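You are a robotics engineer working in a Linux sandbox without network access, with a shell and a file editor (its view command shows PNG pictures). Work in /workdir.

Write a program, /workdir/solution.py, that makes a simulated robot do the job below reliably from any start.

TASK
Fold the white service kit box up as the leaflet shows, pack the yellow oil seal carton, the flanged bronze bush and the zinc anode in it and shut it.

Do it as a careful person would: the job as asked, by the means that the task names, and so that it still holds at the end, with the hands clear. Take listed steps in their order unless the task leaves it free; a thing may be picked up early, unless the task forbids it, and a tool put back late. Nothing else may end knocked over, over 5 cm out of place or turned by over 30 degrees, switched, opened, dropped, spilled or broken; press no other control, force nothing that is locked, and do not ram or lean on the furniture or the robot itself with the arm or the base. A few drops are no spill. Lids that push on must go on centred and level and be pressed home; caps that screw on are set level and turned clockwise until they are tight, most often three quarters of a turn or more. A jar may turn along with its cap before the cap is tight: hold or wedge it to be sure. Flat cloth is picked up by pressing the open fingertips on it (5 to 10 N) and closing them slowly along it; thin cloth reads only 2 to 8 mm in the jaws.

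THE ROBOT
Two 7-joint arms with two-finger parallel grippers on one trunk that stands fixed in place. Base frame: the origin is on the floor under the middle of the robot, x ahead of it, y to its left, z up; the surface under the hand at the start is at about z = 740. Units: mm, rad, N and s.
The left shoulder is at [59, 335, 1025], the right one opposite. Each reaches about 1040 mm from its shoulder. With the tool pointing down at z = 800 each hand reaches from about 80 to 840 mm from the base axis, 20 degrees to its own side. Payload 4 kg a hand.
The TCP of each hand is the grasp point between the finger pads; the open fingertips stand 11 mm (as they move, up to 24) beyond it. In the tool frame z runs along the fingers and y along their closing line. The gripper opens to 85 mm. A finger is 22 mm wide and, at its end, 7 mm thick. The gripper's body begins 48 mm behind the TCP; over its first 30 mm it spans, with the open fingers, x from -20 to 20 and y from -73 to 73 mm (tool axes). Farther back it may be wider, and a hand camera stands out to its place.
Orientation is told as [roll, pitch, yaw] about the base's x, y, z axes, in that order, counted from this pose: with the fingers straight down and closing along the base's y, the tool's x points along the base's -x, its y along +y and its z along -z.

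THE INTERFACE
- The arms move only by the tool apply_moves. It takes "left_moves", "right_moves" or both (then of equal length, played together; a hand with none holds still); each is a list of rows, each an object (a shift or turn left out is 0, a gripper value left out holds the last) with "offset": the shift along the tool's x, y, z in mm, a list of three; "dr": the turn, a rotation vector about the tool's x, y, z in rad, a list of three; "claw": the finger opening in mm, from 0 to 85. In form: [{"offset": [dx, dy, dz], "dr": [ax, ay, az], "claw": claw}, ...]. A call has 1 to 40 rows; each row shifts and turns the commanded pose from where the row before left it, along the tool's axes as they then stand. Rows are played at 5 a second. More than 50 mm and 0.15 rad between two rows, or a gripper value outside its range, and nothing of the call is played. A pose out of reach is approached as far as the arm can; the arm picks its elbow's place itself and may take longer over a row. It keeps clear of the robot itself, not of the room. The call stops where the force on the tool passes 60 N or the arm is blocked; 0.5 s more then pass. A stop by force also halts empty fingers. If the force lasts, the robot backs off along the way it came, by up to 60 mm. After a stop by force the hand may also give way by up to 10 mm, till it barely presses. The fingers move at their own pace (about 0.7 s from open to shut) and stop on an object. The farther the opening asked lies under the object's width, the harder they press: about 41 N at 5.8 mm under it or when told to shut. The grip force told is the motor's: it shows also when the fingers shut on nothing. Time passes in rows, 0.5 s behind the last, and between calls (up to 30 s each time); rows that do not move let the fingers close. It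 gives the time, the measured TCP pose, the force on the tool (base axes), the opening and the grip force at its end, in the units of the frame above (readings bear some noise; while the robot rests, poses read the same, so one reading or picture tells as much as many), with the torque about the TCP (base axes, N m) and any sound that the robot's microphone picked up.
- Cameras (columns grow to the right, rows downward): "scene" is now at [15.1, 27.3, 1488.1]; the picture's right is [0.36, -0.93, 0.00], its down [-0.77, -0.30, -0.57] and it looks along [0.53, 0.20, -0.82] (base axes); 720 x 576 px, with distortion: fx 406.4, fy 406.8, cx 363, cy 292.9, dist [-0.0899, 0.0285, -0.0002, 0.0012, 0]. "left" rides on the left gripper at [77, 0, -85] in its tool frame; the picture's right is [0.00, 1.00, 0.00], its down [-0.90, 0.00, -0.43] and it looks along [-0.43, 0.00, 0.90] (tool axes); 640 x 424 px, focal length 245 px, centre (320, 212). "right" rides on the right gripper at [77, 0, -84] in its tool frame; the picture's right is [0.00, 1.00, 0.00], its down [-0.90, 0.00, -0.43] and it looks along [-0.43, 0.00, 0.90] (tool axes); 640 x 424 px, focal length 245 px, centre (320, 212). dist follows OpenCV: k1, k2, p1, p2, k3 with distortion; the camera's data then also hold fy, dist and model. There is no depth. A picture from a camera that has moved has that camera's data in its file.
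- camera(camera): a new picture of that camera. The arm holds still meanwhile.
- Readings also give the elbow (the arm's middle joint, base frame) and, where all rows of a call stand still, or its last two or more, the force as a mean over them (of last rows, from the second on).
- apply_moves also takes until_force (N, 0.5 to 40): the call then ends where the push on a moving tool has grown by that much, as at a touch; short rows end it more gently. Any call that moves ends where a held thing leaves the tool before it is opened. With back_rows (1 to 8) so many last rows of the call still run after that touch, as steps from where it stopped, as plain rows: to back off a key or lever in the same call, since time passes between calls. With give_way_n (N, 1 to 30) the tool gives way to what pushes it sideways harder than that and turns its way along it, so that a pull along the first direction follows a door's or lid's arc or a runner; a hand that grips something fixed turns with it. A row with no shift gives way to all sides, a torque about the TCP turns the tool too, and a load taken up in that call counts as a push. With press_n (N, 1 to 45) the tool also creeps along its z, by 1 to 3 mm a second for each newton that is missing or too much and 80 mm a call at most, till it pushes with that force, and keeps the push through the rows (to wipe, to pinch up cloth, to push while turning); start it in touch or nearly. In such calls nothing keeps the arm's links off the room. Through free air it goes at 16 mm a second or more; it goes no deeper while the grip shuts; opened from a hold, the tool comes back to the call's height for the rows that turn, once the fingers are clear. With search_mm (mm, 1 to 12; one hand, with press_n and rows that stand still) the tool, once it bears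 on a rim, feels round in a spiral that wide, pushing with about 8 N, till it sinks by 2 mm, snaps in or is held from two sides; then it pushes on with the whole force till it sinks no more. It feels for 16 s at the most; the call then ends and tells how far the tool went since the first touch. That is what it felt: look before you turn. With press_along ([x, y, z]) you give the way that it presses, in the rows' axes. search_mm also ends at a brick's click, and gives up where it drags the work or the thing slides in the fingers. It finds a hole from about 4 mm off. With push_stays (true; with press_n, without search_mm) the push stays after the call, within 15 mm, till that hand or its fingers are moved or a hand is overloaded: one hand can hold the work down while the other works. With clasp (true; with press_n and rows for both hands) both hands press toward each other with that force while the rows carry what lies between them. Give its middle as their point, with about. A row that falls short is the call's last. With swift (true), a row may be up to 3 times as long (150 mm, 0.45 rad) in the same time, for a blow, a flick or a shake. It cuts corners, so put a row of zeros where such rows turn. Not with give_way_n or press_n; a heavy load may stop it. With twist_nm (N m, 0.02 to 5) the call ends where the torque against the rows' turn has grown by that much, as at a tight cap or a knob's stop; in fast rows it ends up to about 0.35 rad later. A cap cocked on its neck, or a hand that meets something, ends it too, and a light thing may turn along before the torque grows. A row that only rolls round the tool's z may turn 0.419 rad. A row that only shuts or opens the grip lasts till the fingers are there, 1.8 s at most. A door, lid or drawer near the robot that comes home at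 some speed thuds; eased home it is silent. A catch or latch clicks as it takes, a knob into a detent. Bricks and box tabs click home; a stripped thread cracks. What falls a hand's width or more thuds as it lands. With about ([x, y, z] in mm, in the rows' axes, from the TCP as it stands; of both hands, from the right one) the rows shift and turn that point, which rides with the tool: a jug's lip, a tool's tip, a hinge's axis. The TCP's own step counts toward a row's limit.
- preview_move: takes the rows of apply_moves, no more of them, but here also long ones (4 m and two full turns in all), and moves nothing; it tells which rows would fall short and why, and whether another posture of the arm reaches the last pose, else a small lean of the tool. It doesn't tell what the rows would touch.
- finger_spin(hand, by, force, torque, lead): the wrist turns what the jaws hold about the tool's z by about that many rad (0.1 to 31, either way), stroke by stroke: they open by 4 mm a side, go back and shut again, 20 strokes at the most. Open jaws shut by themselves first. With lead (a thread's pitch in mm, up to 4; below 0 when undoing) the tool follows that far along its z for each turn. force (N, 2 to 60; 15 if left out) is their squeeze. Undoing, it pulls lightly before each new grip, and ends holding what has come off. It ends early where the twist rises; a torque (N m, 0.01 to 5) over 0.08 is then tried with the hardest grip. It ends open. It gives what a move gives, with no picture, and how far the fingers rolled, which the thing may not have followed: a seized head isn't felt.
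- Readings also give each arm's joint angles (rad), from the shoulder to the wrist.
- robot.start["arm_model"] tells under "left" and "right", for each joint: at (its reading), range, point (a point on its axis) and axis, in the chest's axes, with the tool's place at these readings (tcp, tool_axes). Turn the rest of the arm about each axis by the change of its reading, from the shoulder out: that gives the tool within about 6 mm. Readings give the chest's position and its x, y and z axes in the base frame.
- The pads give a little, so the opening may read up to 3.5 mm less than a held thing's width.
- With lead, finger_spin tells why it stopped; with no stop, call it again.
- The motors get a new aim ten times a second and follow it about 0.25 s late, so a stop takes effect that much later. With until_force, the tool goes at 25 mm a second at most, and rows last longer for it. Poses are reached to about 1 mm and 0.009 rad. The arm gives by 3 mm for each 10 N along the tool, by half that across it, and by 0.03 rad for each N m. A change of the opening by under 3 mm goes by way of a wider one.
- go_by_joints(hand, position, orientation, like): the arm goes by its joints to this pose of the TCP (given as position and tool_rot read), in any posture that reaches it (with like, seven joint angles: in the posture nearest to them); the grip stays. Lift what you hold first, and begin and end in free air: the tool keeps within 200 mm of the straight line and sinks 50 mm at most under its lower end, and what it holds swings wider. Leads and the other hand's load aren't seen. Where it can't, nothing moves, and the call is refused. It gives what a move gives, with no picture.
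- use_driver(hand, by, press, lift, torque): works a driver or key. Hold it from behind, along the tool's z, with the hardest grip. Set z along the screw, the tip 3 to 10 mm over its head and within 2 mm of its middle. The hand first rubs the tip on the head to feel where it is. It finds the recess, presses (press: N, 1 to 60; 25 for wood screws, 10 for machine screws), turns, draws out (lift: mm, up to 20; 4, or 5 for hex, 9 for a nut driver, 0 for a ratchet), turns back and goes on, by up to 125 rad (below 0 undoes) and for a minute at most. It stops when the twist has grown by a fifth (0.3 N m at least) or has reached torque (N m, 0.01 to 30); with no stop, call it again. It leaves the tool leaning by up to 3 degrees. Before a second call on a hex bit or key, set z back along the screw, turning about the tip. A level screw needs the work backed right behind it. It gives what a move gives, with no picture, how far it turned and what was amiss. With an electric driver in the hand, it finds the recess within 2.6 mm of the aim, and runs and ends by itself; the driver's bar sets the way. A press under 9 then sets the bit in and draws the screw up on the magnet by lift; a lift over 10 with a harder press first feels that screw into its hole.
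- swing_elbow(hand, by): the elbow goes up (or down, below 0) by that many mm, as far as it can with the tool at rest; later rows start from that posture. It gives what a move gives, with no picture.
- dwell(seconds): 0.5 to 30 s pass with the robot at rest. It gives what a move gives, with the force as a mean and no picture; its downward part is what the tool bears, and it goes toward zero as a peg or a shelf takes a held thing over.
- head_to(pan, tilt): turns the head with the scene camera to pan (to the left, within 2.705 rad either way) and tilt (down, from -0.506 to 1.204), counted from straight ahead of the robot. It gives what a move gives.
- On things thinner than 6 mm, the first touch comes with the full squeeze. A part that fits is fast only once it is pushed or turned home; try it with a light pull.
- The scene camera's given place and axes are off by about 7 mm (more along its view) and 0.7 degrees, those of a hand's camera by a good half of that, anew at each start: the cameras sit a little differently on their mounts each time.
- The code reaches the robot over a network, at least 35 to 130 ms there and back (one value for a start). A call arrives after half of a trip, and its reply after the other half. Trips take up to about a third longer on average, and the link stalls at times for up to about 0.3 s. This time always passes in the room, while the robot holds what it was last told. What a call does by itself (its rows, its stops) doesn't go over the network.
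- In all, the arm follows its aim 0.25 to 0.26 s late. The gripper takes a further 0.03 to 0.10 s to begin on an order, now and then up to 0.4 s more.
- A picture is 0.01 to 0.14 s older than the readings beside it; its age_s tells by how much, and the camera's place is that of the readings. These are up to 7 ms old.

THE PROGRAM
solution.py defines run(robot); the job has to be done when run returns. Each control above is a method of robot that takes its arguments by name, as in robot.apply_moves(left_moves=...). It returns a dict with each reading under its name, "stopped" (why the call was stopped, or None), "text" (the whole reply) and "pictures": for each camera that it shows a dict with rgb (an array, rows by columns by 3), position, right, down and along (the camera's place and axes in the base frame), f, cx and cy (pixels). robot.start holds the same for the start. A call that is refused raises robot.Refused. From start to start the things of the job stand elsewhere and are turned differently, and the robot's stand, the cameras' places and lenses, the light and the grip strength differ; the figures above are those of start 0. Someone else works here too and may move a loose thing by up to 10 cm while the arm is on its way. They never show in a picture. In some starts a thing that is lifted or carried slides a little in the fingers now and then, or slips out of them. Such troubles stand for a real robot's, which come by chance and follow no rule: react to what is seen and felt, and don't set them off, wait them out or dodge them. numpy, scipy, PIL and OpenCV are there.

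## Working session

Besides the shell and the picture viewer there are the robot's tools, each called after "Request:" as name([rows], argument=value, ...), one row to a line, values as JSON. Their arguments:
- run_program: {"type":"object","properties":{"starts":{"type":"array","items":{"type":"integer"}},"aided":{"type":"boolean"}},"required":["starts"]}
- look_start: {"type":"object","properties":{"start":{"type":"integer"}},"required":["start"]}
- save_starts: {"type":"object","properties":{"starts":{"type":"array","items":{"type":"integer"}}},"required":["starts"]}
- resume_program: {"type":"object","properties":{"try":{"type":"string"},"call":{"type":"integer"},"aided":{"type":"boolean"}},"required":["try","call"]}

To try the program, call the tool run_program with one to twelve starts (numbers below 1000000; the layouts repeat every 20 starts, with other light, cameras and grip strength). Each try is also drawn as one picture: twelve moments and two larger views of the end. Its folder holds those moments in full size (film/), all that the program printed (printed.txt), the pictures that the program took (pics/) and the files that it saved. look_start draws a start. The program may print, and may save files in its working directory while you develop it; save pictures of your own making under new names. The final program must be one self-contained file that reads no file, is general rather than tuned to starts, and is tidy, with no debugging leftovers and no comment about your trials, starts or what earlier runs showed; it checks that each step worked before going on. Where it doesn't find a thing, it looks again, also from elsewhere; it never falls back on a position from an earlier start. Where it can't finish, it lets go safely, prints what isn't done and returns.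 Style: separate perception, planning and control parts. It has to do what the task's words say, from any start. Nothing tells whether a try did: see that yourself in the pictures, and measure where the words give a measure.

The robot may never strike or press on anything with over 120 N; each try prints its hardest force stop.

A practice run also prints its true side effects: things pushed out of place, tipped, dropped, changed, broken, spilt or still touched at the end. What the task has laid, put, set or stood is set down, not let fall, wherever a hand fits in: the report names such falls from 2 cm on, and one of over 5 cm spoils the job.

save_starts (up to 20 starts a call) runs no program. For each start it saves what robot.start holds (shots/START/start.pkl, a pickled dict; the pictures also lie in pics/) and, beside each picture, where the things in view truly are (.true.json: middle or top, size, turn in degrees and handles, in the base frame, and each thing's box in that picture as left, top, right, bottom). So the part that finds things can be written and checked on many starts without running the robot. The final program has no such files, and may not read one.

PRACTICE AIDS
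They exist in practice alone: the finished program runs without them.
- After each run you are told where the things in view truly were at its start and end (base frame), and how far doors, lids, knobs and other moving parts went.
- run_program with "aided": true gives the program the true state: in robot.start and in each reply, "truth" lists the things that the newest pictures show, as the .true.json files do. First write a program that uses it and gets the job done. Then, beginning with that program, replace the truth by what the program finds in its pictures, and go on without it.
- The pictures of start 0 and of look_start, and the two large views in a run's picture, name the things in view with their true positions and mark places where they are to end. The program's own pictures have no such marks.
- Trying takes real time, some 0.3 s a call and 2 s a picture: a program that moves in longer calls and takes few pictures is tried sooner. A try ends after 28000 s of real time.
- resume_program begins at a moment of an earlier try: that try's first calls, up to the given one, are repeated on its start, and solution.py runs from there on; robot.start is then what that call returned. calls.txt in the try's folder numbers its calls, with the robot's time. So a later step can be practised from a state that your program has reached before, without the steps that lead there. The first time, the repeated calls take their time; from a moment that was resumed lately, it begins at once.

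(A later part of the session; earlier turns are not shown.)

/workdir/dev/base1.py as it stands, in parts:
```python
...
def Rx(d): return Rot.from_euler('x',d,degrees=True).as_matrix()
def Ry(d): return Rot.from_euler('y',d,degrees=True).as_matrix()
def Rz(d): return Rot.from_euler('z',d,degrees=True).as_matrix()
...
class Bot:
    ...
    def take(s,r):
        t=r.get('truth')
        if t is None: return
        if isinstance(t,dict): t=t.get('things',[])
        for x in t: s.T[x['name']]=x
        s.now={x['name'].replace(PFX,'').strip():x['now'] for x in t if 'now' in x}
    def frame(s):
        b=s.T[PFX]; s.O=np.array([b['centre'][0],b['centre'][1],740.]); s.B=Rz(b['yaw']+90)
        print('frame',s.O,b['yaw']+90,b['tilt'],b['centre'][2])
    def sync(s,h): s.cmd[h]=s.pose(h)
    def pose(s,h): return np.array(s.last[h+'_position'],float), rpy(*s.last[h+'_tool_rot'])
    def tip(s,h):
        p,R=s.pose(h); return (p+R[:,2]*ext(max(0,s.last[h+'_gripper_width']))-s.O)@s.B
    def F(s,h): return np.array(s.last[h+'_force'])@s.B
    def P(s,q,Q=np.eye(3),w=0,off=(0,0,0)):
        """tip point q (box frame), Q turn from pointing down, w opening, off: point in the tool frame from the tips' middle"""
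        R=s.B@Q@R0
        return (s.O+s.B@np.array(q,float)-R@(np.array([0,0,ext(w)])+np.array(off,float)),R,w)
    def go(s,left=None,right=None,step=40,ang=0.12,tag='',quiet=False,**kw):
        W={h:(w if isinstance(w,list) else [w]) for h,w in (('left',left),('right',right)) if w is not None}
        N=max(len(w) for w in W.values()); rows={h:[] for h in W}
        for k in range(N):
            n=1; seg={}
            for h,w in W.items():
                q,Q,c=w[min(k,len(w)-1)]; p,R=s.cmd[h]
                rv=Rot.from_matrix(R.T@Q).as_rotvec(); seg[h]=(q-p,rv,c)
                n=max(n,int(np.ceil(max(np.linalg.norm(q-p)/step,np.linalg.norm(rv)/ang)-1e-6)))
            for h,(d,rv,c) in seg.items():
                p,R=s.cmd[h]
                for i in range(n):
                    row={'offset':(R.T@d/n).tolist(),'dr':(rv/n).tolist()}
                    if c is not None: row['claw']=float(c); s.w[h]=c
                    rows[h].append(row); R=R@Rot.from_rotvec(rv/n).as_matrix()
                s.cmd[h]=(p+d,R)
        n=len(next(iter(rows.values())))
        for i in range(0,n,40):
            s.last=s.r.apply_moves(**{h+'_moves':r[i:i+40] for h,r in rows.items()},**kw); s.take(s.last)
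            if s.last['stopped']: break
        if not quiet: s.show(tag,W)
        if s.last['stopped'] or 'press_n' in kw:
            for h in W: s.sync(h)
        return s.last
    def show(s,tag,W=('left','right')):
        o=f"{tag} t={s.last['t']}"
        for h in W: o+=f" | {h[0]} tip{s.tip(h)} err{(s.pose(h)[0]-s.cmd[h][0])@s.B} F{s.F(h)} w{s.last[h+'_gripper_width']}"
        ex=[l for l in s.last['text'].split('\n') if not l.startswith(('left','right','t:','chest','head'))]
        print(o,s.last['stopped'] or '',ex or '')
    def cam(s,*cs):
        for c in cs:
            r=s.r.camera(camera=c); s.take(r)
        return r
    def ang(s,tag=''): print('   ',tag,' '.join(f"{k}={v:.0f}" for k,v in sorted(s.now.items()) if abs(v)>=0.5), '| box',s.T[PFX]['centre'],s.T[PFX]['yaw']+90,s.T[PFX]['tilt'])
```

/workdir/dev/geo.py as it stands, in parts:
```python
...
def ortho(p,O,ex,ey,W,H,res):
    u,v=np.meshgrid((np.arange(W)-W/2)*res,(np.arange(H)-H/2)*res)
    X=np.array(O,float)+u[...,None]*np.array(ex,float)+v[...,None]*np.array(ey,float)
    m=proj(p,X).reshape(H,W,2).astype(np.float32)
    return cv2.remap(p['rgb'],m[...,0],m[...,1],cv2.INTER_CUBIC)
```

Request:
run_program(starts=[8], aided=true)

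```text
start 8: the program ran to its end; ended at 40 s after 42 calls; force stops 0; side effects: kit box is still touched; picture: runs/003_start8/film.png
truly, at the start (base frame, mm): white service kit box middle [449.0, 151.0, 741.0], turned -91.0 degrees; yellow oil seal carton middle [484.0, -127.0, 753.0], turned -95.0 degrees; white service kit box inside top [450.0, 151.0, 743.0], turned -91.0 degrees; flanged bronze bush middle [402.0, -119.0, 755.0], turned -95.0 degrees; zinc anode middle [323.0, -112.0, 753.0], turned -95.0 degrees; orange towel middle [630.0, -391.0, 761.0]; white service kit box back wall middle [534.0, 149.0, 741.0], turned to -0.0 degrees (shut 90.0, open 0.0); white service kit box lid middle [615.0, 147.0, 741.0], turned to -0.0 degrees (shut 90.0, open 0.0); white service kit box left back ear middle [537.0, 271.0, 741.0], turned to 0.0 degrees (shut 90.0, open 0.0); white service kit box left side middle [452.0, 274.0, 741.0], turned to 0.0 degrees (shut 90.0, open 0.0); white service kit box left lid wing middle [620.0, 259.0, 741.0], turned to 0.0 degrees (shut 90.0, open 0.0); white service kit box right back ear middle [531.0, 26.0, 741.0], turned to 0.0 degrees (shut 90.0, open 0.0); white service kit box front wall middle [363.0, 153.0, 741.0], turned to -0.0 degrees (shut 90.0, open 0.0); white service kit box right side middle [446.0, 28.0, 741.0], turned to 0.0 degrees (shut 90.0, open 0.0); white service kit box right lid wing middle [615.0, 34.0, 741.0], turned to 0.0 degrees (shut 90.0, open 0.0); white service kit box lid flap middle [691.0, 145.0, 741.0], turned to 0.0 degrees (shut 90.0, open 0.0)
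truly, at the end (base frame, mm): white service kit box middle [449.0, 151.0, 741.0], turned -91.0 degrees; yellow oil seal carton middle [484.0, -127.0, 753.0], turned -95.0 degrees; white service kit box inside top [450.0, 151.0, 743.0], turned -91.0 degrees; flanged bronze bush middle [402.0, -119.0, 755.0], turned -95.0 degrees; zinc anode middle [323.0, -112.0, 753.0], turned -95.0 degrees; white service kit box left side middle [452.0, 274.0, 741.0], turned to 0.0 degrees (shut 90.0, open 0.0); white service kit box right side middle [446.0, 28.0, 741.0], turned to 0.0 degrees (shut 90.0, open 0.0); white service kit box front wall middle [363.0, 153.0, 741.0], turned to 0.0 degrees (shut 90.0, open 0.0); white service kit box back wall middle [535.0, 149.0, 741.0], turned to 0.0 degrees (shut 90.0, open 0.0); white service kit box left back ear middle [537.0, 271.0, 741.0], turned to 0.0 degrees (shut 90.0, open 0.0); white service kit box right back ear middle [531.0, 26.0, 742.0], turned to 0.0 degrees (shut 90.0, open 0.0); white service kit box left front ear middle [364.0, 276.0, 742.0], turned to 0.0 degrees (shut 90.0, open 0.0); white service kit box right front ear middle [358.0, 30.0, 742.0], turned to -0.0 degrees (shut 90.0, open 0.0); white service kit box wall top middle [338.0, 154.0, 742.0], turned to -0.0 degrees (shut 90.0, open 0.0); blue picking tray middle [402.0, -119.0, 745.0], turned -95.0 degrees; white service kit box inner wall middle [314.0, 154.0, 742.0], turned to -0.0 degrees (shut 90.0, open 0.0)
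truly, parts that move: white service kit box back wall turns from 90 (shut) to 0 (open) degrees: -0 at the start, -0 to -0 on the way, 0 at the end; white service kit box lid turns from 90 (shut) to 0 (open) degrees: -0 at the start, -0 to -0 on the way, -0 at the end; white service kit box left back ear turns from 90 (shut) to 0 (open) degrees: 0 at the start, 0 to 0 on the way, 0 at the end; white service kit box left side turns from 90 (shut) to 0 (open) degrees: 0 at the start, 0 to 0 on the way, 0 at the end; white service kit box left lid wing turns from 90 (shut) to 0 (open) degrees: 0 at the start, 0 to 0 on the way, 0 at the end; white service kit box right back ear turns from 90 (shut) to 0 (open) degrees: 0 at the start, 0 to 0 on the way, 0 at the end; white service kit box front wall turns from 90 (shut) to 0 (open) degrees: -0 at the start, -0 to -0 on the way, 0 at the end; white service kit box right side turns from 90 (shut) to 0 (open) degrees: 0 at the start, 0 to 0 on the way, 0 at the end
6.3 | l tip[-0.1 61.2  5.5] err[-0.3  1.2  0.5] F[ 0.1  0.3 -0.4] w0.0  
lz4 t=17.1 | l tip[-0.  61.3  5.4] err[-0.2  1.3  1.4] F[-0.6 -1.2  4.3] w0.0  
lz3 t=17.9 | l tip[-0.1 61.2  5.3] err[-0.2  1.3  2.3] F[-1.4 -1.1  5.8] w0.0  
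lz2 t=18.7 | l tip[-0.1 61.2  5.2] err[-0.3  1.2  3.2] F[-2.2  0.4  8.4] w0.0  
lz1 t=19.5 | l tip[-0.  61.2  5.1] err[-0.2  1.2  4.1] F[-2.  -0.3 10.6] w0.0  
lz0 t=20.3 | l tip[-0.  61.2  5.1] err[-0.2  1.2  5.1] F[-3.1  1.2 13.8] w0.0  
v-155 t=21.3 | r tip[   1.2 -154.8   -0.1] err[ 1.2  0.3 -0.8] F[ 0.  -0.2 -0.6] w0.0  
v-153 t=22.1 | r tip[   1.1 -152.7    1.5] err[1.1 0.4 0.8] F[ 0.5 -0.9 -0.1] w0.0  
v-152 t=22.9 | r tip[   0.8 -151.8    0.2] err[ 0.8  0.3 -0.5] F[-1.2  0.3 -0.4] w0.0  
v-151 t=23.8 | r tip[   0.9 -150.9    0.4] err[ 0.9  0.2 -0.3] F[ 0.6 -0.3  0.9] w0.0  
v-150 t=24.6 | r tip[  -0.  -149.9    1.4] err[-0.1  0.2  0.7] F[ 0.3 -0.7  1.8] w0.0  
a5 t=25.6 | r tip[  -0.3 -149.9    2.7] err[-0.3  0.6 -1.3] F[ 0.1 -0.5 -0.3] w0.0  
      | box [449.0, 151.0, 741.0] -1.0 0
a13 t=26.6 | r tip[  -0.7 -148.8    8.8] err[-0.7  0.8 -0.4] F[-0.2 -0.8 -0.8] w0.0  
      | box [449.0, 151.0, 741.0] -1.0 0
a21 t=27.6 | r tip[  -0.1 -146.8   14. ] err[-0.1  1.1 -0.3] F[0.4 0.2 0.1] w0.0  
      | box [449.0, 151.0, 741.0] -1.0 0
a29 t=28.6 | r tip[  -0.4 -144.    19.2] err[-0.4  1.3  0.2] F[0.1 0.  0.4] w0.0  
      | box [449.0, 151.0, 741.0] -1.0 0
a37 t=29.6 | r tip[  -0.5 -142.2   22.8] err[-0.5  0.  -0.7] F[ 0.8 -0.1 -0.2] w0.0  
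      | box [449.0, 151.0, 741.0] -1.0 0
a45 t=30.6 | r tip[  -0.1 -138.6   26.9] err[-0.1 -0.2 -0.5] F[0.4 0.9 1.7] w0.0  
      | box [449.0, 151.0, 741.0] -1.0 0
a53 t=31.6 | r tip[   0.4 -133.4   31. ] err[0.4 0.6 0.1] F[-0.5 -0.1  0.1] w0.0  
      | box [449.0, 151.0, 741.0] -1.0 0
a61 t=32.6 | r tip[  -0.  -129.2   33.9] err[-0.  -0.2  0.1] F[-0.2  0.6  0.8] w0.0  
      | box [449.0, 151.0, 741.0] -1.0 0
a69 t=33.6 | r tip[   0.4 -123.3   35.5] err[ 0.4  0.4 -0.5] F[ 0.2 -0.1 -0.3] w0.0  
      | box [449.0, 151.0, 741.0] -1.0 0
a77 t=34.6 | r tip[  -0.3 -117.9   37.8] err[-0.3  0.2  0.3] F[-0.7 -0.   0. ] w0.0  
      | box [449.0, 151.0, 741.0] -1.0 0
a85 t=36.4 | r tip[  -0.1 -112.1   38.2] err[-0.1  0.2 -0.2] F[-0.3 -0.   0. ] w0.0  
      | box [449.0, 151.0, 741.0] -1.0 0
      | box [449.0, 151.0, 741.0] -1.0 0
 t=39.2 | r tip[   0.2 -160.2   43.9] err[ 0.2 -0.2 -1.1] F[-0.2 -0.1  0.2] w0.0  
      | box [449.0, 151.0, 741.0] -1.0 0
      | box [449.0, 151.0, 741.0] -1.0 0
```

```bash
cd /workdir; head -18 runs/003_start8/printed.txt; ls runs/003_start8/pics runs/003_start8/film; python3 -c "
import cv2; print(cv2.imread('runs/003_start8/film.png').shape)"
```

```text
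<class 'list'>
frame [449. 151. 740.] -1.0 0 741.0
above t=3.5 | l tip[  0.2  60.  119.8] err[ 0.1 -0.  -0.2] F[ 0.4  0.4 -0.5] w0.0 | r tip[   0.3 -159.5  120.6] err[0.3 0.6 0.6] F[ 0.5 -0.3 -0.1] w0.0  
near t=4.8 | l tip[-0.5 61.5 14.9] err[-0.7  1.5 -0.1] F[ 0.  -0.8  0.3] w0.0 | r tip[  -0.8 -159.    14.3] err[-0.7  1.1 -0.7] F[-0.4  0.7  0.1] w0.0  
touch table t=7.4 | r tip[   0.1 -160.2   -0.3] err[ 0.1 -0.1  7.7] F[0.3 0.1 0.5] w0.0 stopped in row 10 (right hand): the force on the tool changed by as much as was asked; the commanded pose now lies on the row's line, as far along as the tool got ["stopped in row 10 (right hand): the force on the tool changed by as much as was asked; the commanded pose now lies on the row's line, as far along as the tool got"]
up t=8.2 | r tip[  -0.2 -160.2    7.4] err[-0.2 -0.1 -0.6] F[-0.4 -0.2  0.2] w0.0  
z3 t=9.0 | r tip[  -0.  -159.7    2.8] err[-0.   0.4 -0.2] F[-0.4 -0.6 -0.5] w0.0  
z2 t=9.8 | r tip[   0.5 -159.9    1.8] err[ 0.5  0.2 -0.2] F[ 0.  -0.7  0.8] w0.0  
z1 t=10.6 | r tip[   0.3 -160.     0.6] err[ 0.3  0.1 -0.4] F[ 0.7 -0.1 -0.7] w0.0  
z0 t=11.4 | r tip[   0.4 -160.    -0.2] err[ 0.4  0.1 -0.2] F[0.8 1.2 0.4] w0.0  
z-1 t=12.2 | r tip[   0.3 -160.    -0.2] err[0.3 0.1 0.8] F[-0.9 -0.5  3.1] w0.0  
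z-2 t=13.1 | r tip[   0.3 -160.    -0.2] err[0.3 0.1 1.8] F[-0.4 -0.6  4.7] w0.0  
up t=13.8 | r tip[   1.2 -159.     0.5] err[ 1.3  1.1 -0.2] F[-0.6  0.5  0.1] w0.0  
lz8 t=14.7 | l tip[-0.4 61.5  8.1] err[-0.6  1.5  0.1] F[-0.9  0.4  0.7] w0.0  
lz6 t=15.5 | l tip[-1.4 61.3  5.8] err[-1.6  1.2 -0.2] F[-0.6 -0.4  0.6] w0.0  
lz5 t=16.3 | l tip[-0.1 61.2  5.5] err[-0.3  1.2  0.5] F[ 0.1  0.3 -0.4] w0.0  
lz4 t=17.1 | l tip[-0.  61.3  5.4] err[-0.2  1.3  1.4] F[-0.6 -1.2  4.3] w0.0  
lz3 t=17.9 | l tip[-0.1 61.2  5.3] err[-0.2  1.3  2.3] F[-1.4 -1.1  5.8] w0.0  
runs/003_start8/film:
00_0s.png
01_7s.png
02_13s.png
03_13s.png
04_19s.png
05_20s.png
06_26s.png
07_32s.png
08_36s.png
09_36s.png
10_39s.png
11_40s.png

runs/003_start8/pics:
000_left.json
000_left.png
000_right.json
000_right.png
000_scene.json
000_scene.png
023_scene.json
023_scene.png
024_right.json
024_right.png
043_scene.json
043_scene.png
044_right.json
044_right.png
046_scene.json
046_scene.png
047_right.json
047_right.png
(1000, 1280, 3)
```

View /workdir/runs/003_start8/film.png

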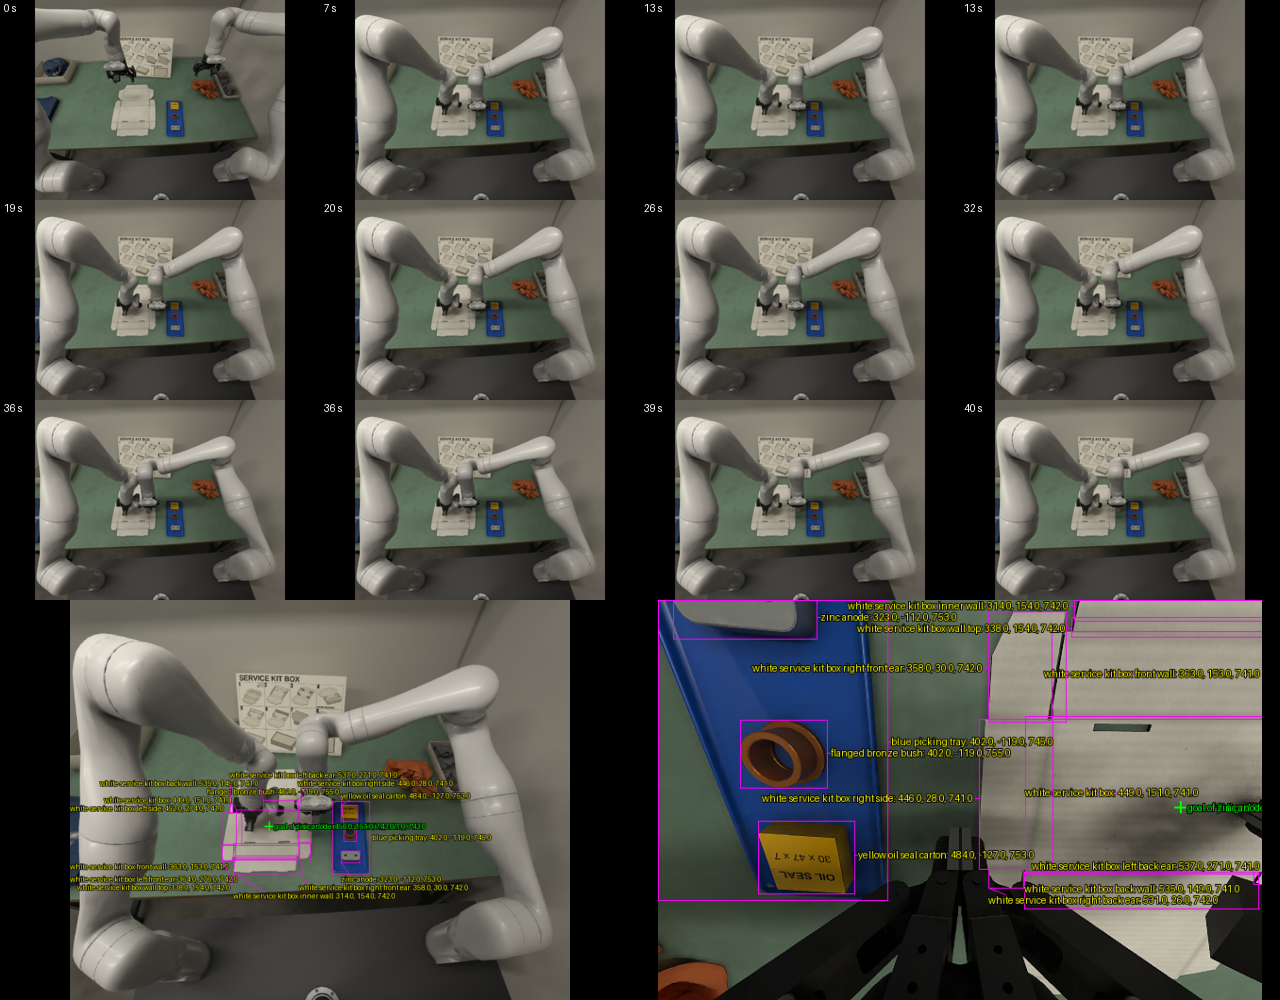

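```bash
cd /workdir; cat dev/base1.py > solution.py; cat >> solution.py <<'E'
def run(robot):
    b=Bot(robot); P=b.P
    b.frame()
    # right camera looks horizontally along +v at left gripper
    Q=Rz(90)@Ry(-64.5)
    b.go(left=P([0,60,200],Rz(90)),right=P([0,-200,260],Rz(90)))
    b.go(right=P([0,-20,300],Q,85))
    for yaw,w in ((90,0),(90,40),(90,85),(0,0)):
        b.go(left=P([0,80,200],Rz(yaw),w)); b.go(left=P([0,80,200],Rz(yaw),w));r=b.cam('right')
        pickle.dump((r['pictures']['right'],b.pose('left'),b.last['left_gripper_width']),open(f'g_{yaw}_{w}.pkl','wb'))
    b.go(right=P([0,-200,260],Rz(90)))
    b.go(left=P([0,60,15],Rx(-15)@Rz(90)),right=P([0,-160,15]),tag='near')
    b.go(left=P([0,60,-1],Rx(-15)@Rz(90)),right=P([0,-160,1]),step=4,tag='hold')
    for v in (-153,-151,-150,-149,-148,-147,-146,-145): b.go(right=P([0,v,1]),tag=f'v{v}')
    b.cam('scene','right')
E
```

```text
(no output)
```

Request:
run_program(starts=[8], aided=true)

```text
start 8: the program ran to its end; ended at 31 s after 27 calls; force stops 0; side effects: kit box is still touched; picture: runs/004_start8/film.png
truly, at the start (base frame, mm): white service kit box middle [449.0, 151.0, 741.0], turned -91.0 degrees; yellow oil seal carton middle [484.0, -127.0, 753.0], turned -95.0 degrees; white service kit box inside top [450.0, 151.0, 743.0], turned -91.0 degrees; flanged bronze bush middle [402.0, -119.0, 755.0], turned -95.0 degrees; zinc anode middle [323.0, -112.0, 753.0], turned -95.0 degrees; orange towel middle [630.0, -391.0, 761.0]; white service kit box back wall middle [534.0, 149.0, 741.0], turned to -0.0 degrees (shut 90.0, open 0.0); white service kit box lid middle [615.0, 147.0, 741.0], turned to -0.0 degrees (shut 90.0, open 0.0); white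 service kit box left back ear middle [537.0, 271.0, 741.0], turned to 0.0 degrees (shut 90.0, open 0.0); white service kit box left side middle [452.0, 274.0, 741.0], turned to 0.0 degrees (shut 90.0, open 0.0); white service kit box left lid wing middle [620.0, 259.0, 741.0], turned to 0.0 degrees (shut 90.0, open 0.0); white service kit box right back ear middle [531.0, 26.0, 741.0], turned to 0.0 degrees (shut 90.0, open 0.0); white service kit box front wall middle [363.0, 153.0, 741.0], turned to -0.0 degrees (shut 90.0, open 0.0); white service kit box right side middle [446.0, 28.0, 741.0], turned to 0.0 degrees (shut 90.0, open 0.0); white service kit box right lid wing middle [615.0, 34.0, 741.0], turned to 0.0 degrees (shut 90.0, open 0.0); white service kit box lid flap middle [691.0, 145.0, 741.0], turned to 0.0 degrees (shut 90.0, open 0.0)
truly, at the end (base frame, mm): white service kit box middle [449.0, 151.0, 741.0], turned -91.0 degrees; yellow oil seal carton middle [484.0, -127.0, 753.0], turned -95.0 degrees; white service kit box inside top [450.0, 151.0, 743.0], turned -91.0 degrees; flanged bronze bush middle [402.0, -119.0, 755.0], turned -95.0 degrees; zinc anode middle [323.0, -112.0, 753.0], turned -95.0 degrees; white service kit box right side middle [446.0, 28.0, 742.0], turned to 0.0 degrees (shut 90.0, open 0.0); white service kit box left side middle [452.0, 274.0, 741.0], turned to 0.0 degrees (shut 90.0, open 0.0); white service kit box right back ear middle [531.0, 26.0, 741.0], turned to 0.0 degrees (shut 90.0, open 0.0); white service kit box right front ear middle [358.0, 30.0, 742.0], turned to -0.0 degrees (shut 90.0, open 0.0); white service kit box left back ear middle [537.0, 271.0, 741.0], turned to 0.0 degrees (shut 90.0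, open 0.0); white service kit box left front ear middle [364.0, 276.0, 742.0], turned to 0.0 degrees (shut 90.0, open 0.0); white service kit box front wall middle [363.0, 153.0, 742.0], turned to 0.0 degrees (shut 90.0, open 0.0); white service kit box back wall middle [534.0, 149.0, 741.0], turned to 0.0 degrees (shut 90.0, open 0.0); blue picking tray middle [402.0, -119.0, 745.0], turned -95.0 degrees; white service kit box wall top middle [338.0, 154.0, 742.0], turned to -0.0 degrees (shut 90.0, open 0.0); white service kit box inner wall middle [314.0, 154.0, 742.0], turned to -0.0 degrees (shut 90.0, open 0.0)
truly, parts that move: white service kit box back wall turns from 90 (shut) to 0 (open) degrees: -0 at the start, -0 to -0 on the way, 0 at the end; white service kit box lid turns from 90 (shut) to 0 (open) degrees: -0 at the start, -0 to -0 on the way, -0 at the end; white service kit box left back ear turns from 90 (shut) to 0 (open) degrees: 0 at the start, 0 to 0 on the way, 0 at the end; white service kit box left side turns from 90 (shut) to 0 (open) degrees: 0 at the start, 0 to 0 on the way, 0 at the end; white service kit box left lid wing turns from 90 (shut) to 0 (open) degrees: 0 at the start, 0 to 0 on the way, 0 at the end; white service kit box right back ear turns from 90 (shut) to 0 (open) degrees: 0 at the start, 0 to 0 on the way, 0 at the end; white service kit box front wall turns from 90 (shut) to 0 (open) degrees: -0 at the start, -0 to -0 on the way, 0 at the end; white service kit box right side turns from 90 (shut) to 0 (open) degrees: 0 at the start, 0 to 0 on the way, 0 at the end
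frame [449. 151. 740.] -1.0 0 741.0
 t=3.2 | l tip[ -0.6  60.4 200.2] err[-0.6  0.4  0.2] F[ 0.5  0.4 -0.3] w0.0 | r tip[   3.7 -209.3  257.5] err[ 3.7 -9.3 -2.5] F[ 0.5 -0.3 -0.3] w0.0  
 t=5.8 | r tip[ 12.8 -30.1 299.1] err[ 12.2 -10.   -0.9] F[-0.1 -1.3 -0.3] w85.1  
 t=6.6 | l tip[ -0.3  80.2 200.2] err[-0.3  0.2  0.2] F[ 0.8  0.6 -0.2] w0.0  
 t=7.4 | l tip[ -0.3  79.9 199.9] err[-0.3 -0.1 -0.1] F[0.1 0.2 0. ] w0.0  
 t=8.9 | l tip[ -0.2  79.8 200.1] err[-0.2 -0.2  0.1] F[-1.2  0.4  0.3] w40.1  
 t=9.7 | l tip[ -0.2  79.8 200.2] err[-0.2 -0.2  0.2] F[-0.2  0.1 -0.4] w40.1  
 t=11.1 | l tip[  0.   80.1 199.5] err[ 0.   0.1 -0.5] F[ 0.1 -0.5  0. ] w85.0  
 t=11.9 | l tip[  0.   80.1 199.6] err[ 0.   0.1 -0.4] F[0.5 0.6 0.8] w85.0  
 t=15.4 | l tip[  0.6  80.  200.2] err[0.6 0.  0.2] F[ 0.7 -0.5  0. ] w0.0  
 t=16.2 | l tip[  0.2  80.3 200.5] err[0.2 0.3 0.5] F[ 0.4  0.1 -0.2] w0.0  
 t=18.9 | r tip[   2.8 -209.9  256.7] err[  2.7 -10.1  -3.3] F[ 0.1 -0.5 -1.7] w0.0  
near t=22.5 | l tip[-1.4 60.8 15.3] err[-1.3  0.7  0.3] F[-0.3 -0.  -0.5] w0.0 | r tip[   4.9 -169.9   12.4] err[ 5.  -9.8 -2.6] F[-1.3  0.4 -0.2] w0.0  
hold t=23.9 | l tip[-1.1 59.8  4.9] err[-1.1 -0.3  5.9] F[-1.4 -0.1 14.9] w0.0 | r tip[   5.3 -170.1   -0.2] err[  5.3 -10.   -1.2] F[-1.6 -1.1  1.2] w0.0  
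v-153 t=24.7 | r tip[   5.5 -162.7   -0.1] err[ 5.5 -9.6 -1.1] F[-1.  -0.7  2.4] w0.0  
v-151 t=25.5 | r tip[   6.5 -161.4   -0.3] err[  6.5 -10.3  -1.3] F[-1.7 -2.5  5.4] w0.0  
v-150 t=26.3 | r tip[   6.5 -161.2   -0.3] err[  6.5 -11.1  -1.3] F[-1.4 -2.4  5.2] w0.0  
v-149 t=27.1 | r tip[   6.8 -160.2   -0.3] err[  6.8 -11.1  -1.3] F[-0.4 -2.7  4.2] w0.0  
v-148 t=27.9 | r tip[   6.9 -158.6   -0.2] err[  6.9 -10.5  -1.2] F[ 0.5 -1.1  2.8] w0.0  
v-147 t=28.7 | r tip[   6.8 -158.    -0.3] err[  6.8 -10.9  -1.3] F[ 0.4 -0.9  2.3] w0.0  
v-146 t=29.5 | r tip[   6.8 -156.2   -0.2] err[  6.8 -10.1  -1.2] F[ 0.4 -1.7  3.8] w0.0  
v-145 t=30.3 | r tip[   6.6 -155.3   -0.4] err[  6.6 -10.2  -1.4] F[ 0.2 -1.3  2.6] w0.0
```

```bash
cd /workdir; python3 -c "
import sys; sys.path.insert(0,'dev')
from geo import *
ims=[]
for n in ('90_0','90_40','90_85','0_0'):
    p,(q,R),w=pickle.load(open(f'runs/004_start8/g_{n}.pkl','rb'))
    ex=R[:,1] if n[0]=='9' else R[:,0]
    res=0.3
    toc=p['position']-q; nrm=R[:,0] if n[0]=='9' else R[:,1]
    O=q-R[:,2]*45+nrm*np.sign(nrm@toc)*(11 if n[0]=='9' else 0)
    a=ortho(p,O,ex,R[:,2],560,560,res)
    a=(255*(a/255.)**0.5).astype(np.uint8).copy()
    for k in range(-80,81,10):
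        x=int(280+k/res); cv2.line(a,(x,0),(x,559),(255,0,0) if k else (255,255,0),1) if k%20==0 else None; cv2.putText(a,str(k),(x,12),0,0.35,(0,0,255)) if k%20==0 else None
    for k in range(-120,41,20):
        y=int(280+(k+45)/res); cv2.line(a,(0,y),(559,y),(255,0,0) if k else (255,255,0),1); cv2.putText(a,str(k),(0,y),0,0.35,(0,0,255))
    ims.append(a); print((p['position']-q)@R)
cv2.imwrite('pics/o.png',np.vstack([np.hstack(ims[:2]),np.hstack(ims[2:])])[:,:,::-1])
"
```

```text
[229.51050895  -7.25577572 -47.2       ]
[229.31221672  -7.15243072 -48.4       ]
[229.61553351  -6.95749759 -60.5       ]
[  -6.57787186 -229.9169157   -46.14025876]
```

View /workdir/pics/o.png

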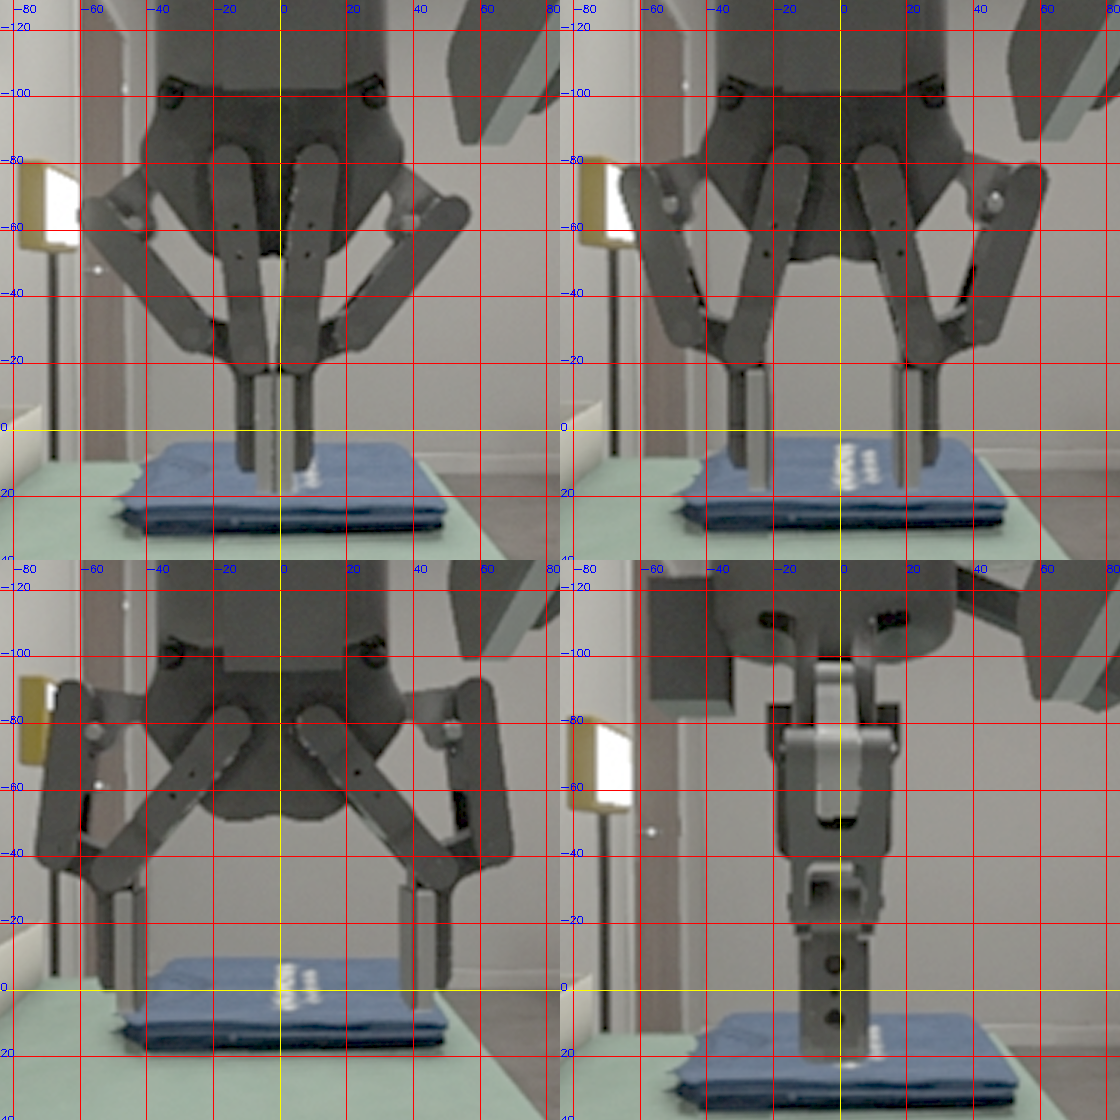

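```bash
cd /workdir; python3 - <<'E'
s=open('dev/base1.py').read()
s=s.replace("""            for h in W: s.sync(h)
        return s.last""","""            for h in W: s.sync(h)
        for h in W:
            if np.linalg.norm(s.pose(h)[0]-s.cmd[h][0])>3.5 and np.linalg.norm(s.F(h))<2.5: print('   resync',h); s.sync(h)
        return s.last""")
s=s.replace("print(o,s.last['stopped'] or '',ex or '')","print(o,[e[:150] for e in ex] or '')")
open('dev/base1.py','w').write(s)
E
cat dev/base1.py > solution.py; cat >> solution.py <<'E'
def run(robot):
    b=Bot(robot); P=b.P
    b.frame()
    L=Rx(-15)@Rz(-90); Q=Rz(90)
    for k in range(2): b.go(left=P([0,60,100],L),right=P([0,-170,100],Q),ang=0.08)
    b.go(left=P([0,60,15],L),right=P([0,-165,15],Q),tag='near')
    b.go(left=P([0,60,-2],L),right=P([0,-165,1],Q),step=4,tag='hold')
    b.cam('scene','right')
    b.go(right=P([0,-148,1],Q),step=1,until_force=4,tag='edge')
    v=b.tip('right')[1]; r=-101.6-(v+11)-2
    print('r',r)
    def arc(a,r):
        t=np.radians(a); return P([0,-101.6-11-r*np.cos(t),1+r*np.sin(t)],Q)
    for a in (0,4,8,14,20,30,40): b.go(right=arc(a,r),step=2,tag=f'a{a}'); b.ang()
    b.cam('scene','right'); b.ang()
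    for vv in (-135,-125,-112,-102,-95,-88):
        b.go(right=P([0,vv,20],Q),step=3,tag=f'v{vv}'); b.ang()
        b.go(right=P([0,-150,20],Q),step=6,tag='back'); b.ang()
    b.cam('scene','right'); b.ang()
    b.last=robot.dwell(seconds=20); b.take(b.last); b.ang()
E
```

```text
(no output)
```

Request:
run_program(starts=[8], aided=true)

```text
start 8: the program ran to its end; ended at 84 s after 32 calls; force stops 0; side effects: none; picture: runs/005_start8/film.png
truly, at the start (base frame, mm): white service kit box middle [449.0, 151.0, 741.0], turned -91.0 degrees; yellow oil seal carton middle [484.0, -127.0, 753.0], turned -95.0 degrees; white service kit box inside top [450.0, 151.0, 743.0], turned -91.0 degrees; flanged bronze bush middle [402.0, -119.0, 755.0], turned -95.0 degrees; zinc anode middle [323.0, -112.0, 753.0], turned -95.0 degrees; orange towel middle [630.0, -391.0, 761.0]; white service kit box back wall middle [534.0, 149.0, 741.0], turned to -0.0 degrees (shut 90.0, open 0.0); white service kit box lid middle [615.0, 147.0, 741.0], turned to -0.0 degrees (shut 90.0, open 0.0); white service kit box left back ear middle [537.0, 271.0, 741.0], turned to 0.0 degrees (shut 90.0, open 0.0); white service kit box left side middle [452.0, 274.0, 741.0], turned to 0.0 degrees (shut 90.0, open 0.0); white service kit box left lid wing middle [620.0, 259.0, 741.0], turned to 0.0 degrees (shut 90.0, open 0.0); white service kit box right back ear middle [531.0, 26.0, 741.0], turned to 0.0 degrees (shut 90.0, open 0.0); white service kit box front wall middle [363.0, 153.0, 741.0], turned to -0.0 degrees (shut 90.0, open 0.0); white service kit box right side middle [446.0, 28.0, 741.0], turned to 0.0 degrees (shut 90.0, open 0.0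); white service kit box right lid wing middle [615.0, 34.0, 741.0], turned to 0.0 degrees (shut 90.0, open 0.0); white service kit box lid flap middle [691.0, 145.0, 741.0], turned to 0.0 degrees (shut 90.0, open 0.0)
truly, at the end (base frame, mm): white service kit box middle [448.0, 151.0, 742.0], turned -92.0 degrees; yellow oil seal carton middle [484.0, -127.0, 753.0], turned -95.0 degrees; white service kit box inside top [450.0, 151.0, 743.0], turned -92.0 degrees; flanged bronze bush middle [402.0, -119.0, 755.0], turned -95.0 degrees; zinc anode middle [323.0, -112.0, 753.0], turned -95.0 degrees; white service kit box right side middle [445.0, 28.0, 742.0], turned to -0.0 degrees (shut 90.0, open 0.0); white service kit box right back ear middle [530.0, 26.0, 742.0], turned to 0.0 degrees (shut 90.0, open 0.0); white service kit box right front ear middle [357.0, 31.0, 742.0], turned to 0.0 degrees (shut 90.0, open 0.0); blue picking tray middle [402.0, -119.0, 745.0], turned -95.0 degrees; white service kit box left side middle [452.0, 274.0, 741.0], turned to 0.0 degrees (shut 90.0, open 0.0); white service kit box back wall middle [534.0, 149.0, 742.0], turned to -0.0 degrees (shut 90.0, open 0.0); white service kit box left back ear middle [537.0, 272.0, 742.0], turned to 0.0 degrees (shut 90.0, open 0.0); white service kit box front wall middle [362.0, 154.0, 742.0], turned to 0.0 degrees (shut 90.0, open 0.0); white service kit box left front ear middle [364.0, 277.0, 742.0], turned to 0.0 degrees (shut 90.0, open 0.0); white service kit box right lid wing middle [614.0, 34.0, 742.0], turned to 0.0 degrees (shut 90.0, open 0.0); white service kit box wall top middle [338.0, 154.0, 742.0], turned to -0.0 degrees (shut 90.0, open 0.0)
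truly, parts that move: white service kit box back wall turns from 90 (shut) to 0 (open) degrees: -0 at the start, -0 to -0 on the way, -0 at the end; white service kit box lid turns from 90 (shut) to 0 (open) degrees: -0 at the start, -0 to -0 on the way, -0 at the end; white service kit box left back ear turns from 90 (shut) to 0 (open) degrees: 0 at the start, 0 to 0 on the way, 0 at the end; white service kit box left side turns from 90 (shut) to 0 (open) degrees: 0 at the start, 0 to 0 on the way, 0 at the end; white service kit box left lid wing turns from 90 (shut) to 0 (open) degrees: 0 at the start, 0 to 0 on the way, 0 at the end; white service kit box right back ear turns from 90 (shut) to 0 (open) degrees: 0 at the start, 0 to 0 on the way, 0 at the end; white service kit box front wall turns from 90 (shut) to 0 (open) degrees: -0 at the start, -0 to -0 on the way, 0 at the end; white service kit box right side turns from 90 (shut) to 0 (open) degrees: 0 at the start, 0 to 0 on the way, -0 at the end
r tip[   0.1 -143.2    2.5] err[ 0.1 -1.   1.5] F[ 1.1 -0.3  2.3] w0.0 
      | box [448.0, 151.0, 742.0] -2.0 0
a4 t=25.4 | r tip[  -0.3 -142.     3.3] err[-0.2  0.1  0.2] F[0.1 0.4 0.1] w0.0 
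      | box [448.0, 151.0, 742.0] -2.0 0
a8 t=26.4 | r tip[   0.7 -142.3    5.6] err[ 0.7 -0.4  0.5] F[-0.3  0.5  0.1] w0.0 
      | box [448.0, 151.0, 742.0] -2.0 0
a14 t=27.4 | r tip[   0.2 -142.3    9. ] err[ 0.2 -1.   0.8] F[ 0.3  0.7 -1. ] w0.0 
      | box [448.0, 151.0, 742.0] -2.0 0
a20 t=28.4 | r tip[   0.1 -141.    11.7] err[ 0.1 -0.6  0.5] F[ 0.3 -0.5 -0.3] w0.0 
      | box [448.0, 151.0, 742.0] -2.0 0
a30 t=29.6 | r tip[   0.3 -138.7   16.5] err[ 0.3 -0.5  0.7] F[ 0.2  0.3 -0.2] w0.0 
      | box [448.0, 151.0, 742.0] -2.0 0
a40 t=30.8 | r tip[   0.5 -136.3   20.4] err[ 0.5 -1.   0.3] F[ 0.3  0.3 -1.1] w0.0 
      | box [448.0, 151.0, 742.0] -2.0 0
      | box [448.0, 151.0, 742.0] -2.0 0
v-135 t=31.8 | r tip[   0.7 -135.3   20.4] err[ 0.7 -0.3  0.4] F[ 0.5 -0.1 -0.4] w0.0 
      | box [448.0, 151.0, 742.0] -2.0 0
back t=33.0 | r tip[  -0.2 -151.    20.1] err[-0.2 -1.   0.1] F[-0.3  0.7  0.3] w0.0 
      | box [448.0, 151.0, 742.0] -2.0 0
v-125 t=35.4 | r tip[  -0.  -125.7   20.2] err[-0.  -0.7  0.2] F[ 0.1 -0.3 -0.3] w0.0 
      | box [448.0, 151.0, 742.0] -2.0 0
back t=37.0 | r tip[   0.1 -151.1   20.3] err[ 0.1 -1.1  0.3] F[-0.2 -0.2  0.6] w0.0 
      | box [448.0, 151.0, 742.0] -2.0 0
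v-112 t=40.2 | r tip[  -0.  -113.    20.1] err[-0.  -1.   0.1] F[ 0.2  0.1 -1.1] w0.0 
      | box [448.0, 151.0, 742.0] -2.0 0
back t=42.2 | r tip[  -1.1 -150.1   21.5] err[-1.1 -0.1  1.5] F[ 1.  -0.5  0. ] w0.0 
      | box [448.0, 151.0, 742.0] -2.0 0
v-102 t=46.0 | r tip[  -0.3 -102.    20.3] err[-0.3 -0.   0.3] F[ 0.1 -0.1  0.1] w0.0 
      | box [448.0, 151.0, 742.0] -2.0 0
back t=48.2 | r tip[  -0.3 -149.5   20.5] err[-0.3  0.5  0.5] F[0.2 0.  0.6] w0.0 
      | box [448.0, 151.0, 742.0] -2.0 0
v-95 t=52.6 | r tip[  0.  -95.2  20.2] err[ 0.1 -0.2  0.2] F[-0.4 -0.2  0.5] w0.0 
      | box [448.0, 151.0, 742.0] -2.0 0
back t=55.2 | r tip[   0.  -149.6   20.3] err[0.  0.4 0.3] F[-0.1  0.6  1. ] w0.0 
      | box [448.0, 151.0, 742.0] -2.0 0
v-88 t=60.1 | r tip[ -0.4 -87.5  20.7] err[-0.4  0.5  0.7] F[ 0.9 -0.9 -0.8] w0.0 
      | box [448.0, 151.0, 742.0] -2.0 0
back t=62.9 | r tip[   0.1 -148.6   20.3] err[0.1 1.4 0.3] F[-0.5 -0.4 -0.8] w0.0 
      | box [448.0, 151.0, 742.0] -2.0 0
      | box [448.0, 151.0, 742.0] -2.0 0
      | box [448.0, 151.0, 742.0] -2.0 0
```

```bash
cd /workdir; cat $(ls -d runs/* | tail -1)/printed.txt | head -30
```

```text
frame [449. 151. 740.] -1.0 0 741.0
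 t=4.9 | l tip[  4.4  55.6 112.3] err[ 3.9 -4.9 12.4] F[ 0.6  0.3 -0.3] w0.0 | r tip[   5.2 -184.2  104. ] err[  5.2 -14.2   4. ] F[ 0.5 -0.3 -0.2] w0.0 
   resync left
   resync right
 t=5.7 | l tip[  4.4  54.6 112.5] err[ 3.9 -6.  12.6] F[ 0.  -0.7 -0.6] w0.0 | r tip[   4.2 -178.9  103.3] err[ 4.2 -9.   3.3] F[-0.5  0.2  0.1] w0.0 
   resync left
   resync right
near t=6.5 | l tip[  2.5  54.7 108.5] err[ 1.8 -5.8 93.6] F[-0.6  0.8  0.3] w0.0 | r tip[   1.9 -174.1   73.2] err[ 1.9 -9.1 58.2] F[0.9 0.7 0.4] w0.0 
   resync left
   resync right
hold t=7.7 | l tip[  1.   55.3 101.6] err[  0.3  -5.3 103.7] F[ 0.2 -0.3  0.1] w0.0 | r tip[   2.4 -173.2   66.8] err[ 2.4 -8.3 65.8] F[ 0.6 -0.1  0.2] w0.0 
   resync left
   resync right
edge t=23.4 | r tip[   2.3 -144.2    2.7] err[2.3 3.7 1.7] F[0.4 0.6 0.8] w0.0 
   resync right
r 29.633081178000168
a0 t=24.4 | r tip[   0.1 -143.2    2.5] err[ 0.1 -1.   1.5] F[ 1.1 -0.3  2.3] w0.0 
      | box [448.0, 151.0, 742.0] -2.0 0
a4 t=25.4 | r tip[  -0.3 -142.     3.3] err[-0.2  0.1  0.2] F[0.1 0.4 0.1] w0.0 
      | box [448.0, 151.0, 742.0] -2.0 0
a8 t=26.4 | r tip[   0.7 -142.3    5.6] err[ 0.7 -0.4  0.5] F[-0.3  0.5  0.1] w0.0 
      | box [448.0, 151.0, 742.0] -2.0 0
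a14 t=27.4 | r tip[   0.2 -142.3    9. ] err[ 0.2 -1.   0.8] F[ 0.3  0.7 -1. ] w0.0 
      | box [448.0, 151.0, 742.0] -2.0 0
a20 t=28.4 | r tip[   0.1 -141.    11.7] err[ 0.1 -0.6  0.5] F[ 0.3 -0.5 -0.3] w0.0 
      | box [448.0, 151.0, 742.0] -2.0 0
a30 t=29.6 | r tip[   0.3 -138.7   16.5] err[ 0.3 -0.5  0.7] F[ 0.2  0.3 -0.2] w0.0 
      | box [448.0, 151.0, 742.0] -2.0 0
a40 t=30.8 | r tip[   0.5 -136.3   20.4] err[ 0.5 -1.   0.3] F[ 0.3  0.3 -1.1] w0.0 
      | box [448.0, 151.0, 742.0] -2.0 0
```

```bash
cd /workdir; cat > dev/v.py <<'E'
#!/usr/bin/env python3
"""v.py RUN name[:x0,y0,x1,y1[:scale]] ... -> pics/o.png"""
import sys,glob,cv2,numpy as np
a=sys.argv[1:]
runs=sorted(glob.glob('/workdir/runs/*')); run=runs[-1] if a[0]=='-' else [r for r in runs if r.split('/')[-1].startswith(a[0])][0]
ims=[]; cols=3
for n in a[1:]:
    if n.startswith('c='): cols=int(n[2:]); continue
    p=n.split(':'); fs=sorted(glob.glob(f'{run}/pics/{p[0]}*.png')+glob.glob(f'{run}/{p[0]}*.png'))
    for f in fs:
        im=cv2.imread(f)
        if 'scene' not in f and '/pics/' in f: im=im[::-1,::-1]
        if len(p)>1 and p[1]: x0,y0,x1,y1=map(int,p[1].split(',')); im=im[y0:y1,x0:x1]
        if len(p)>2: im=cv2.resize(im,None,fx=float(p[2]),fy=float(p[2]),interpolation=cv2.INTER_CUBIC if float(p[2])>1 else cv2.INTER_AREA)
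        im=im.copy(); cv2.putText(im,f.split('/')[-1][:-4],(3,14),0,0.5,(0,255,255),1); ims.append(im)
H=max(i.shape[0] for i in ims); W=max(i.shape[1] for i in ims); cols=min(cols,len(ims))
out=np.zeros((H*((len(ims)+cols-1)//cols),W*cols,3),np.uint8)
for k,i in enumerate(ims): out[k//cols*H:k//cols*H+i.shape[0],k%cols*W:k%cols*W+i.shape[1]]=i
cv2.imwrite('/workdir/pics/o.png',out); print(run,out.shape)
E
ls runs/005*/pics | grep scene.png; python3 dev/v.py - 00?_scene
```

```text
000_scene.png
006_scene.png
020_scene.png
039_scene.png
/workdir/runs/005_start8 (576, 1440, 3)
```

View /workdir/pics/o.png

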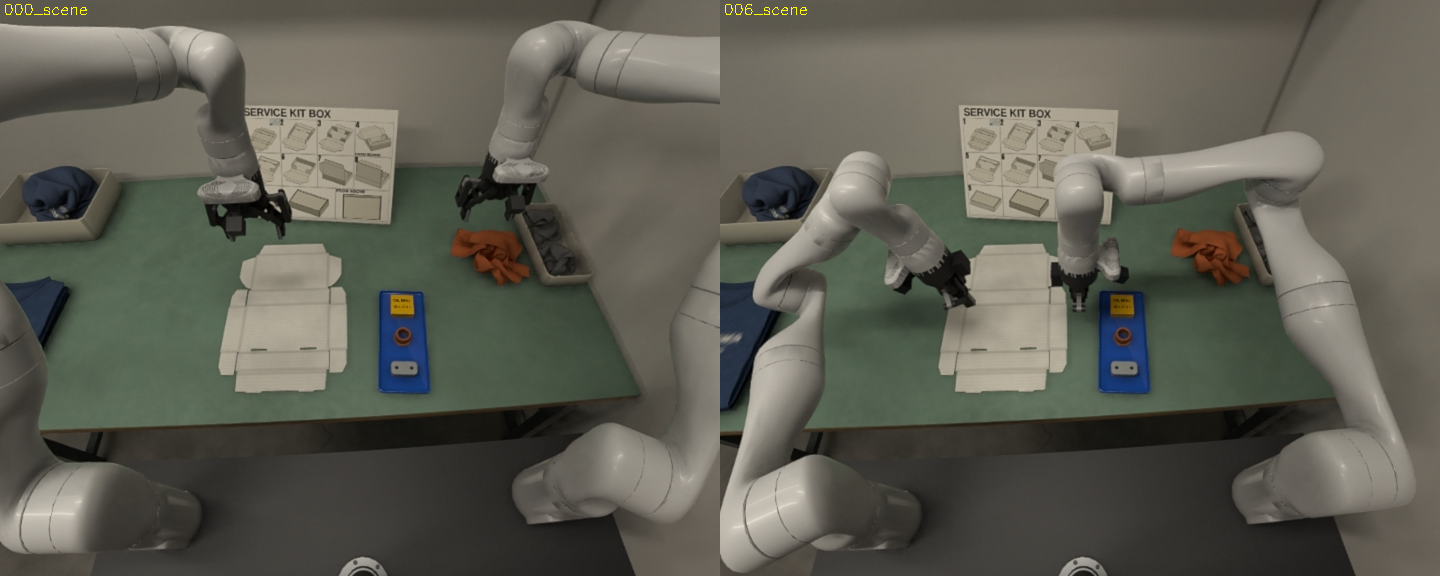

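```bash
cd /workdir; python3 - <<'E'
s=open('dev/base1.py').read()
s=s.replace("""ex=[l for l in s.last['text'].split('\\n') if not l.startswith(('left','right','t:','chest','head'))]""","""ex=[l for l in s.last['text'].split('\\n') if not l.startswith(('left_','right_','t:','chest','head')) and 'joints allow' not in l]""")
open('dev/base1.py','w').write(s)
E
cat dev/base1.py > solution.py; cat >> solution.py <<'E'
def run(robot):
    b=Bot(robot); P=b.P
    b.frame()
    L=Rx(-15); Q=Rz(-90)
    for k in range(2): b.go(left=P([0,60,100],L),right=P([0,-170,100],Q),ang=0.08)
    b.go(left=P([0,60,15],L),right=P([0,-165,15],Q),tag='near')
    b.go(left=P([0,60,-2],L),right=P([0,-165,1],Q),step=4,tag='hold')
    b.cam('scene','right')
    b.go(right=P([0,-148,1],Q),step=1,until_force=4,tag='edge')
    v=b.tip('right')[1]; r=-101.6-(v+11)-2
    print('r',r)
    def arc(a,r):
        t=np.radians(a); return P([0,-101.6-11-r*np.cos(t),1+r*np.sin(t)],Q)
    for a in (0,4,8,14,20,30,40): b.go(right=arc(a,r),step=2,tag=f'a{a}'); b.ang()
    b.cam('scene','right'); b.ang()
    for vv in (-135,-125,-112,-102,-95,-88):
        b.go(right=P([0,vv,20],Q),step=3,tag=f'v{vv}'); b.ang()
        b.go(right=P([0,-150,20],Q),step=6,quiet=True); b.ang()
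    b.cam('scene','right'); b.ang()
    b.last=robot.dwell(seconds=20); b.take(b.last); b.ang()
E
```

```text
(no output)
```

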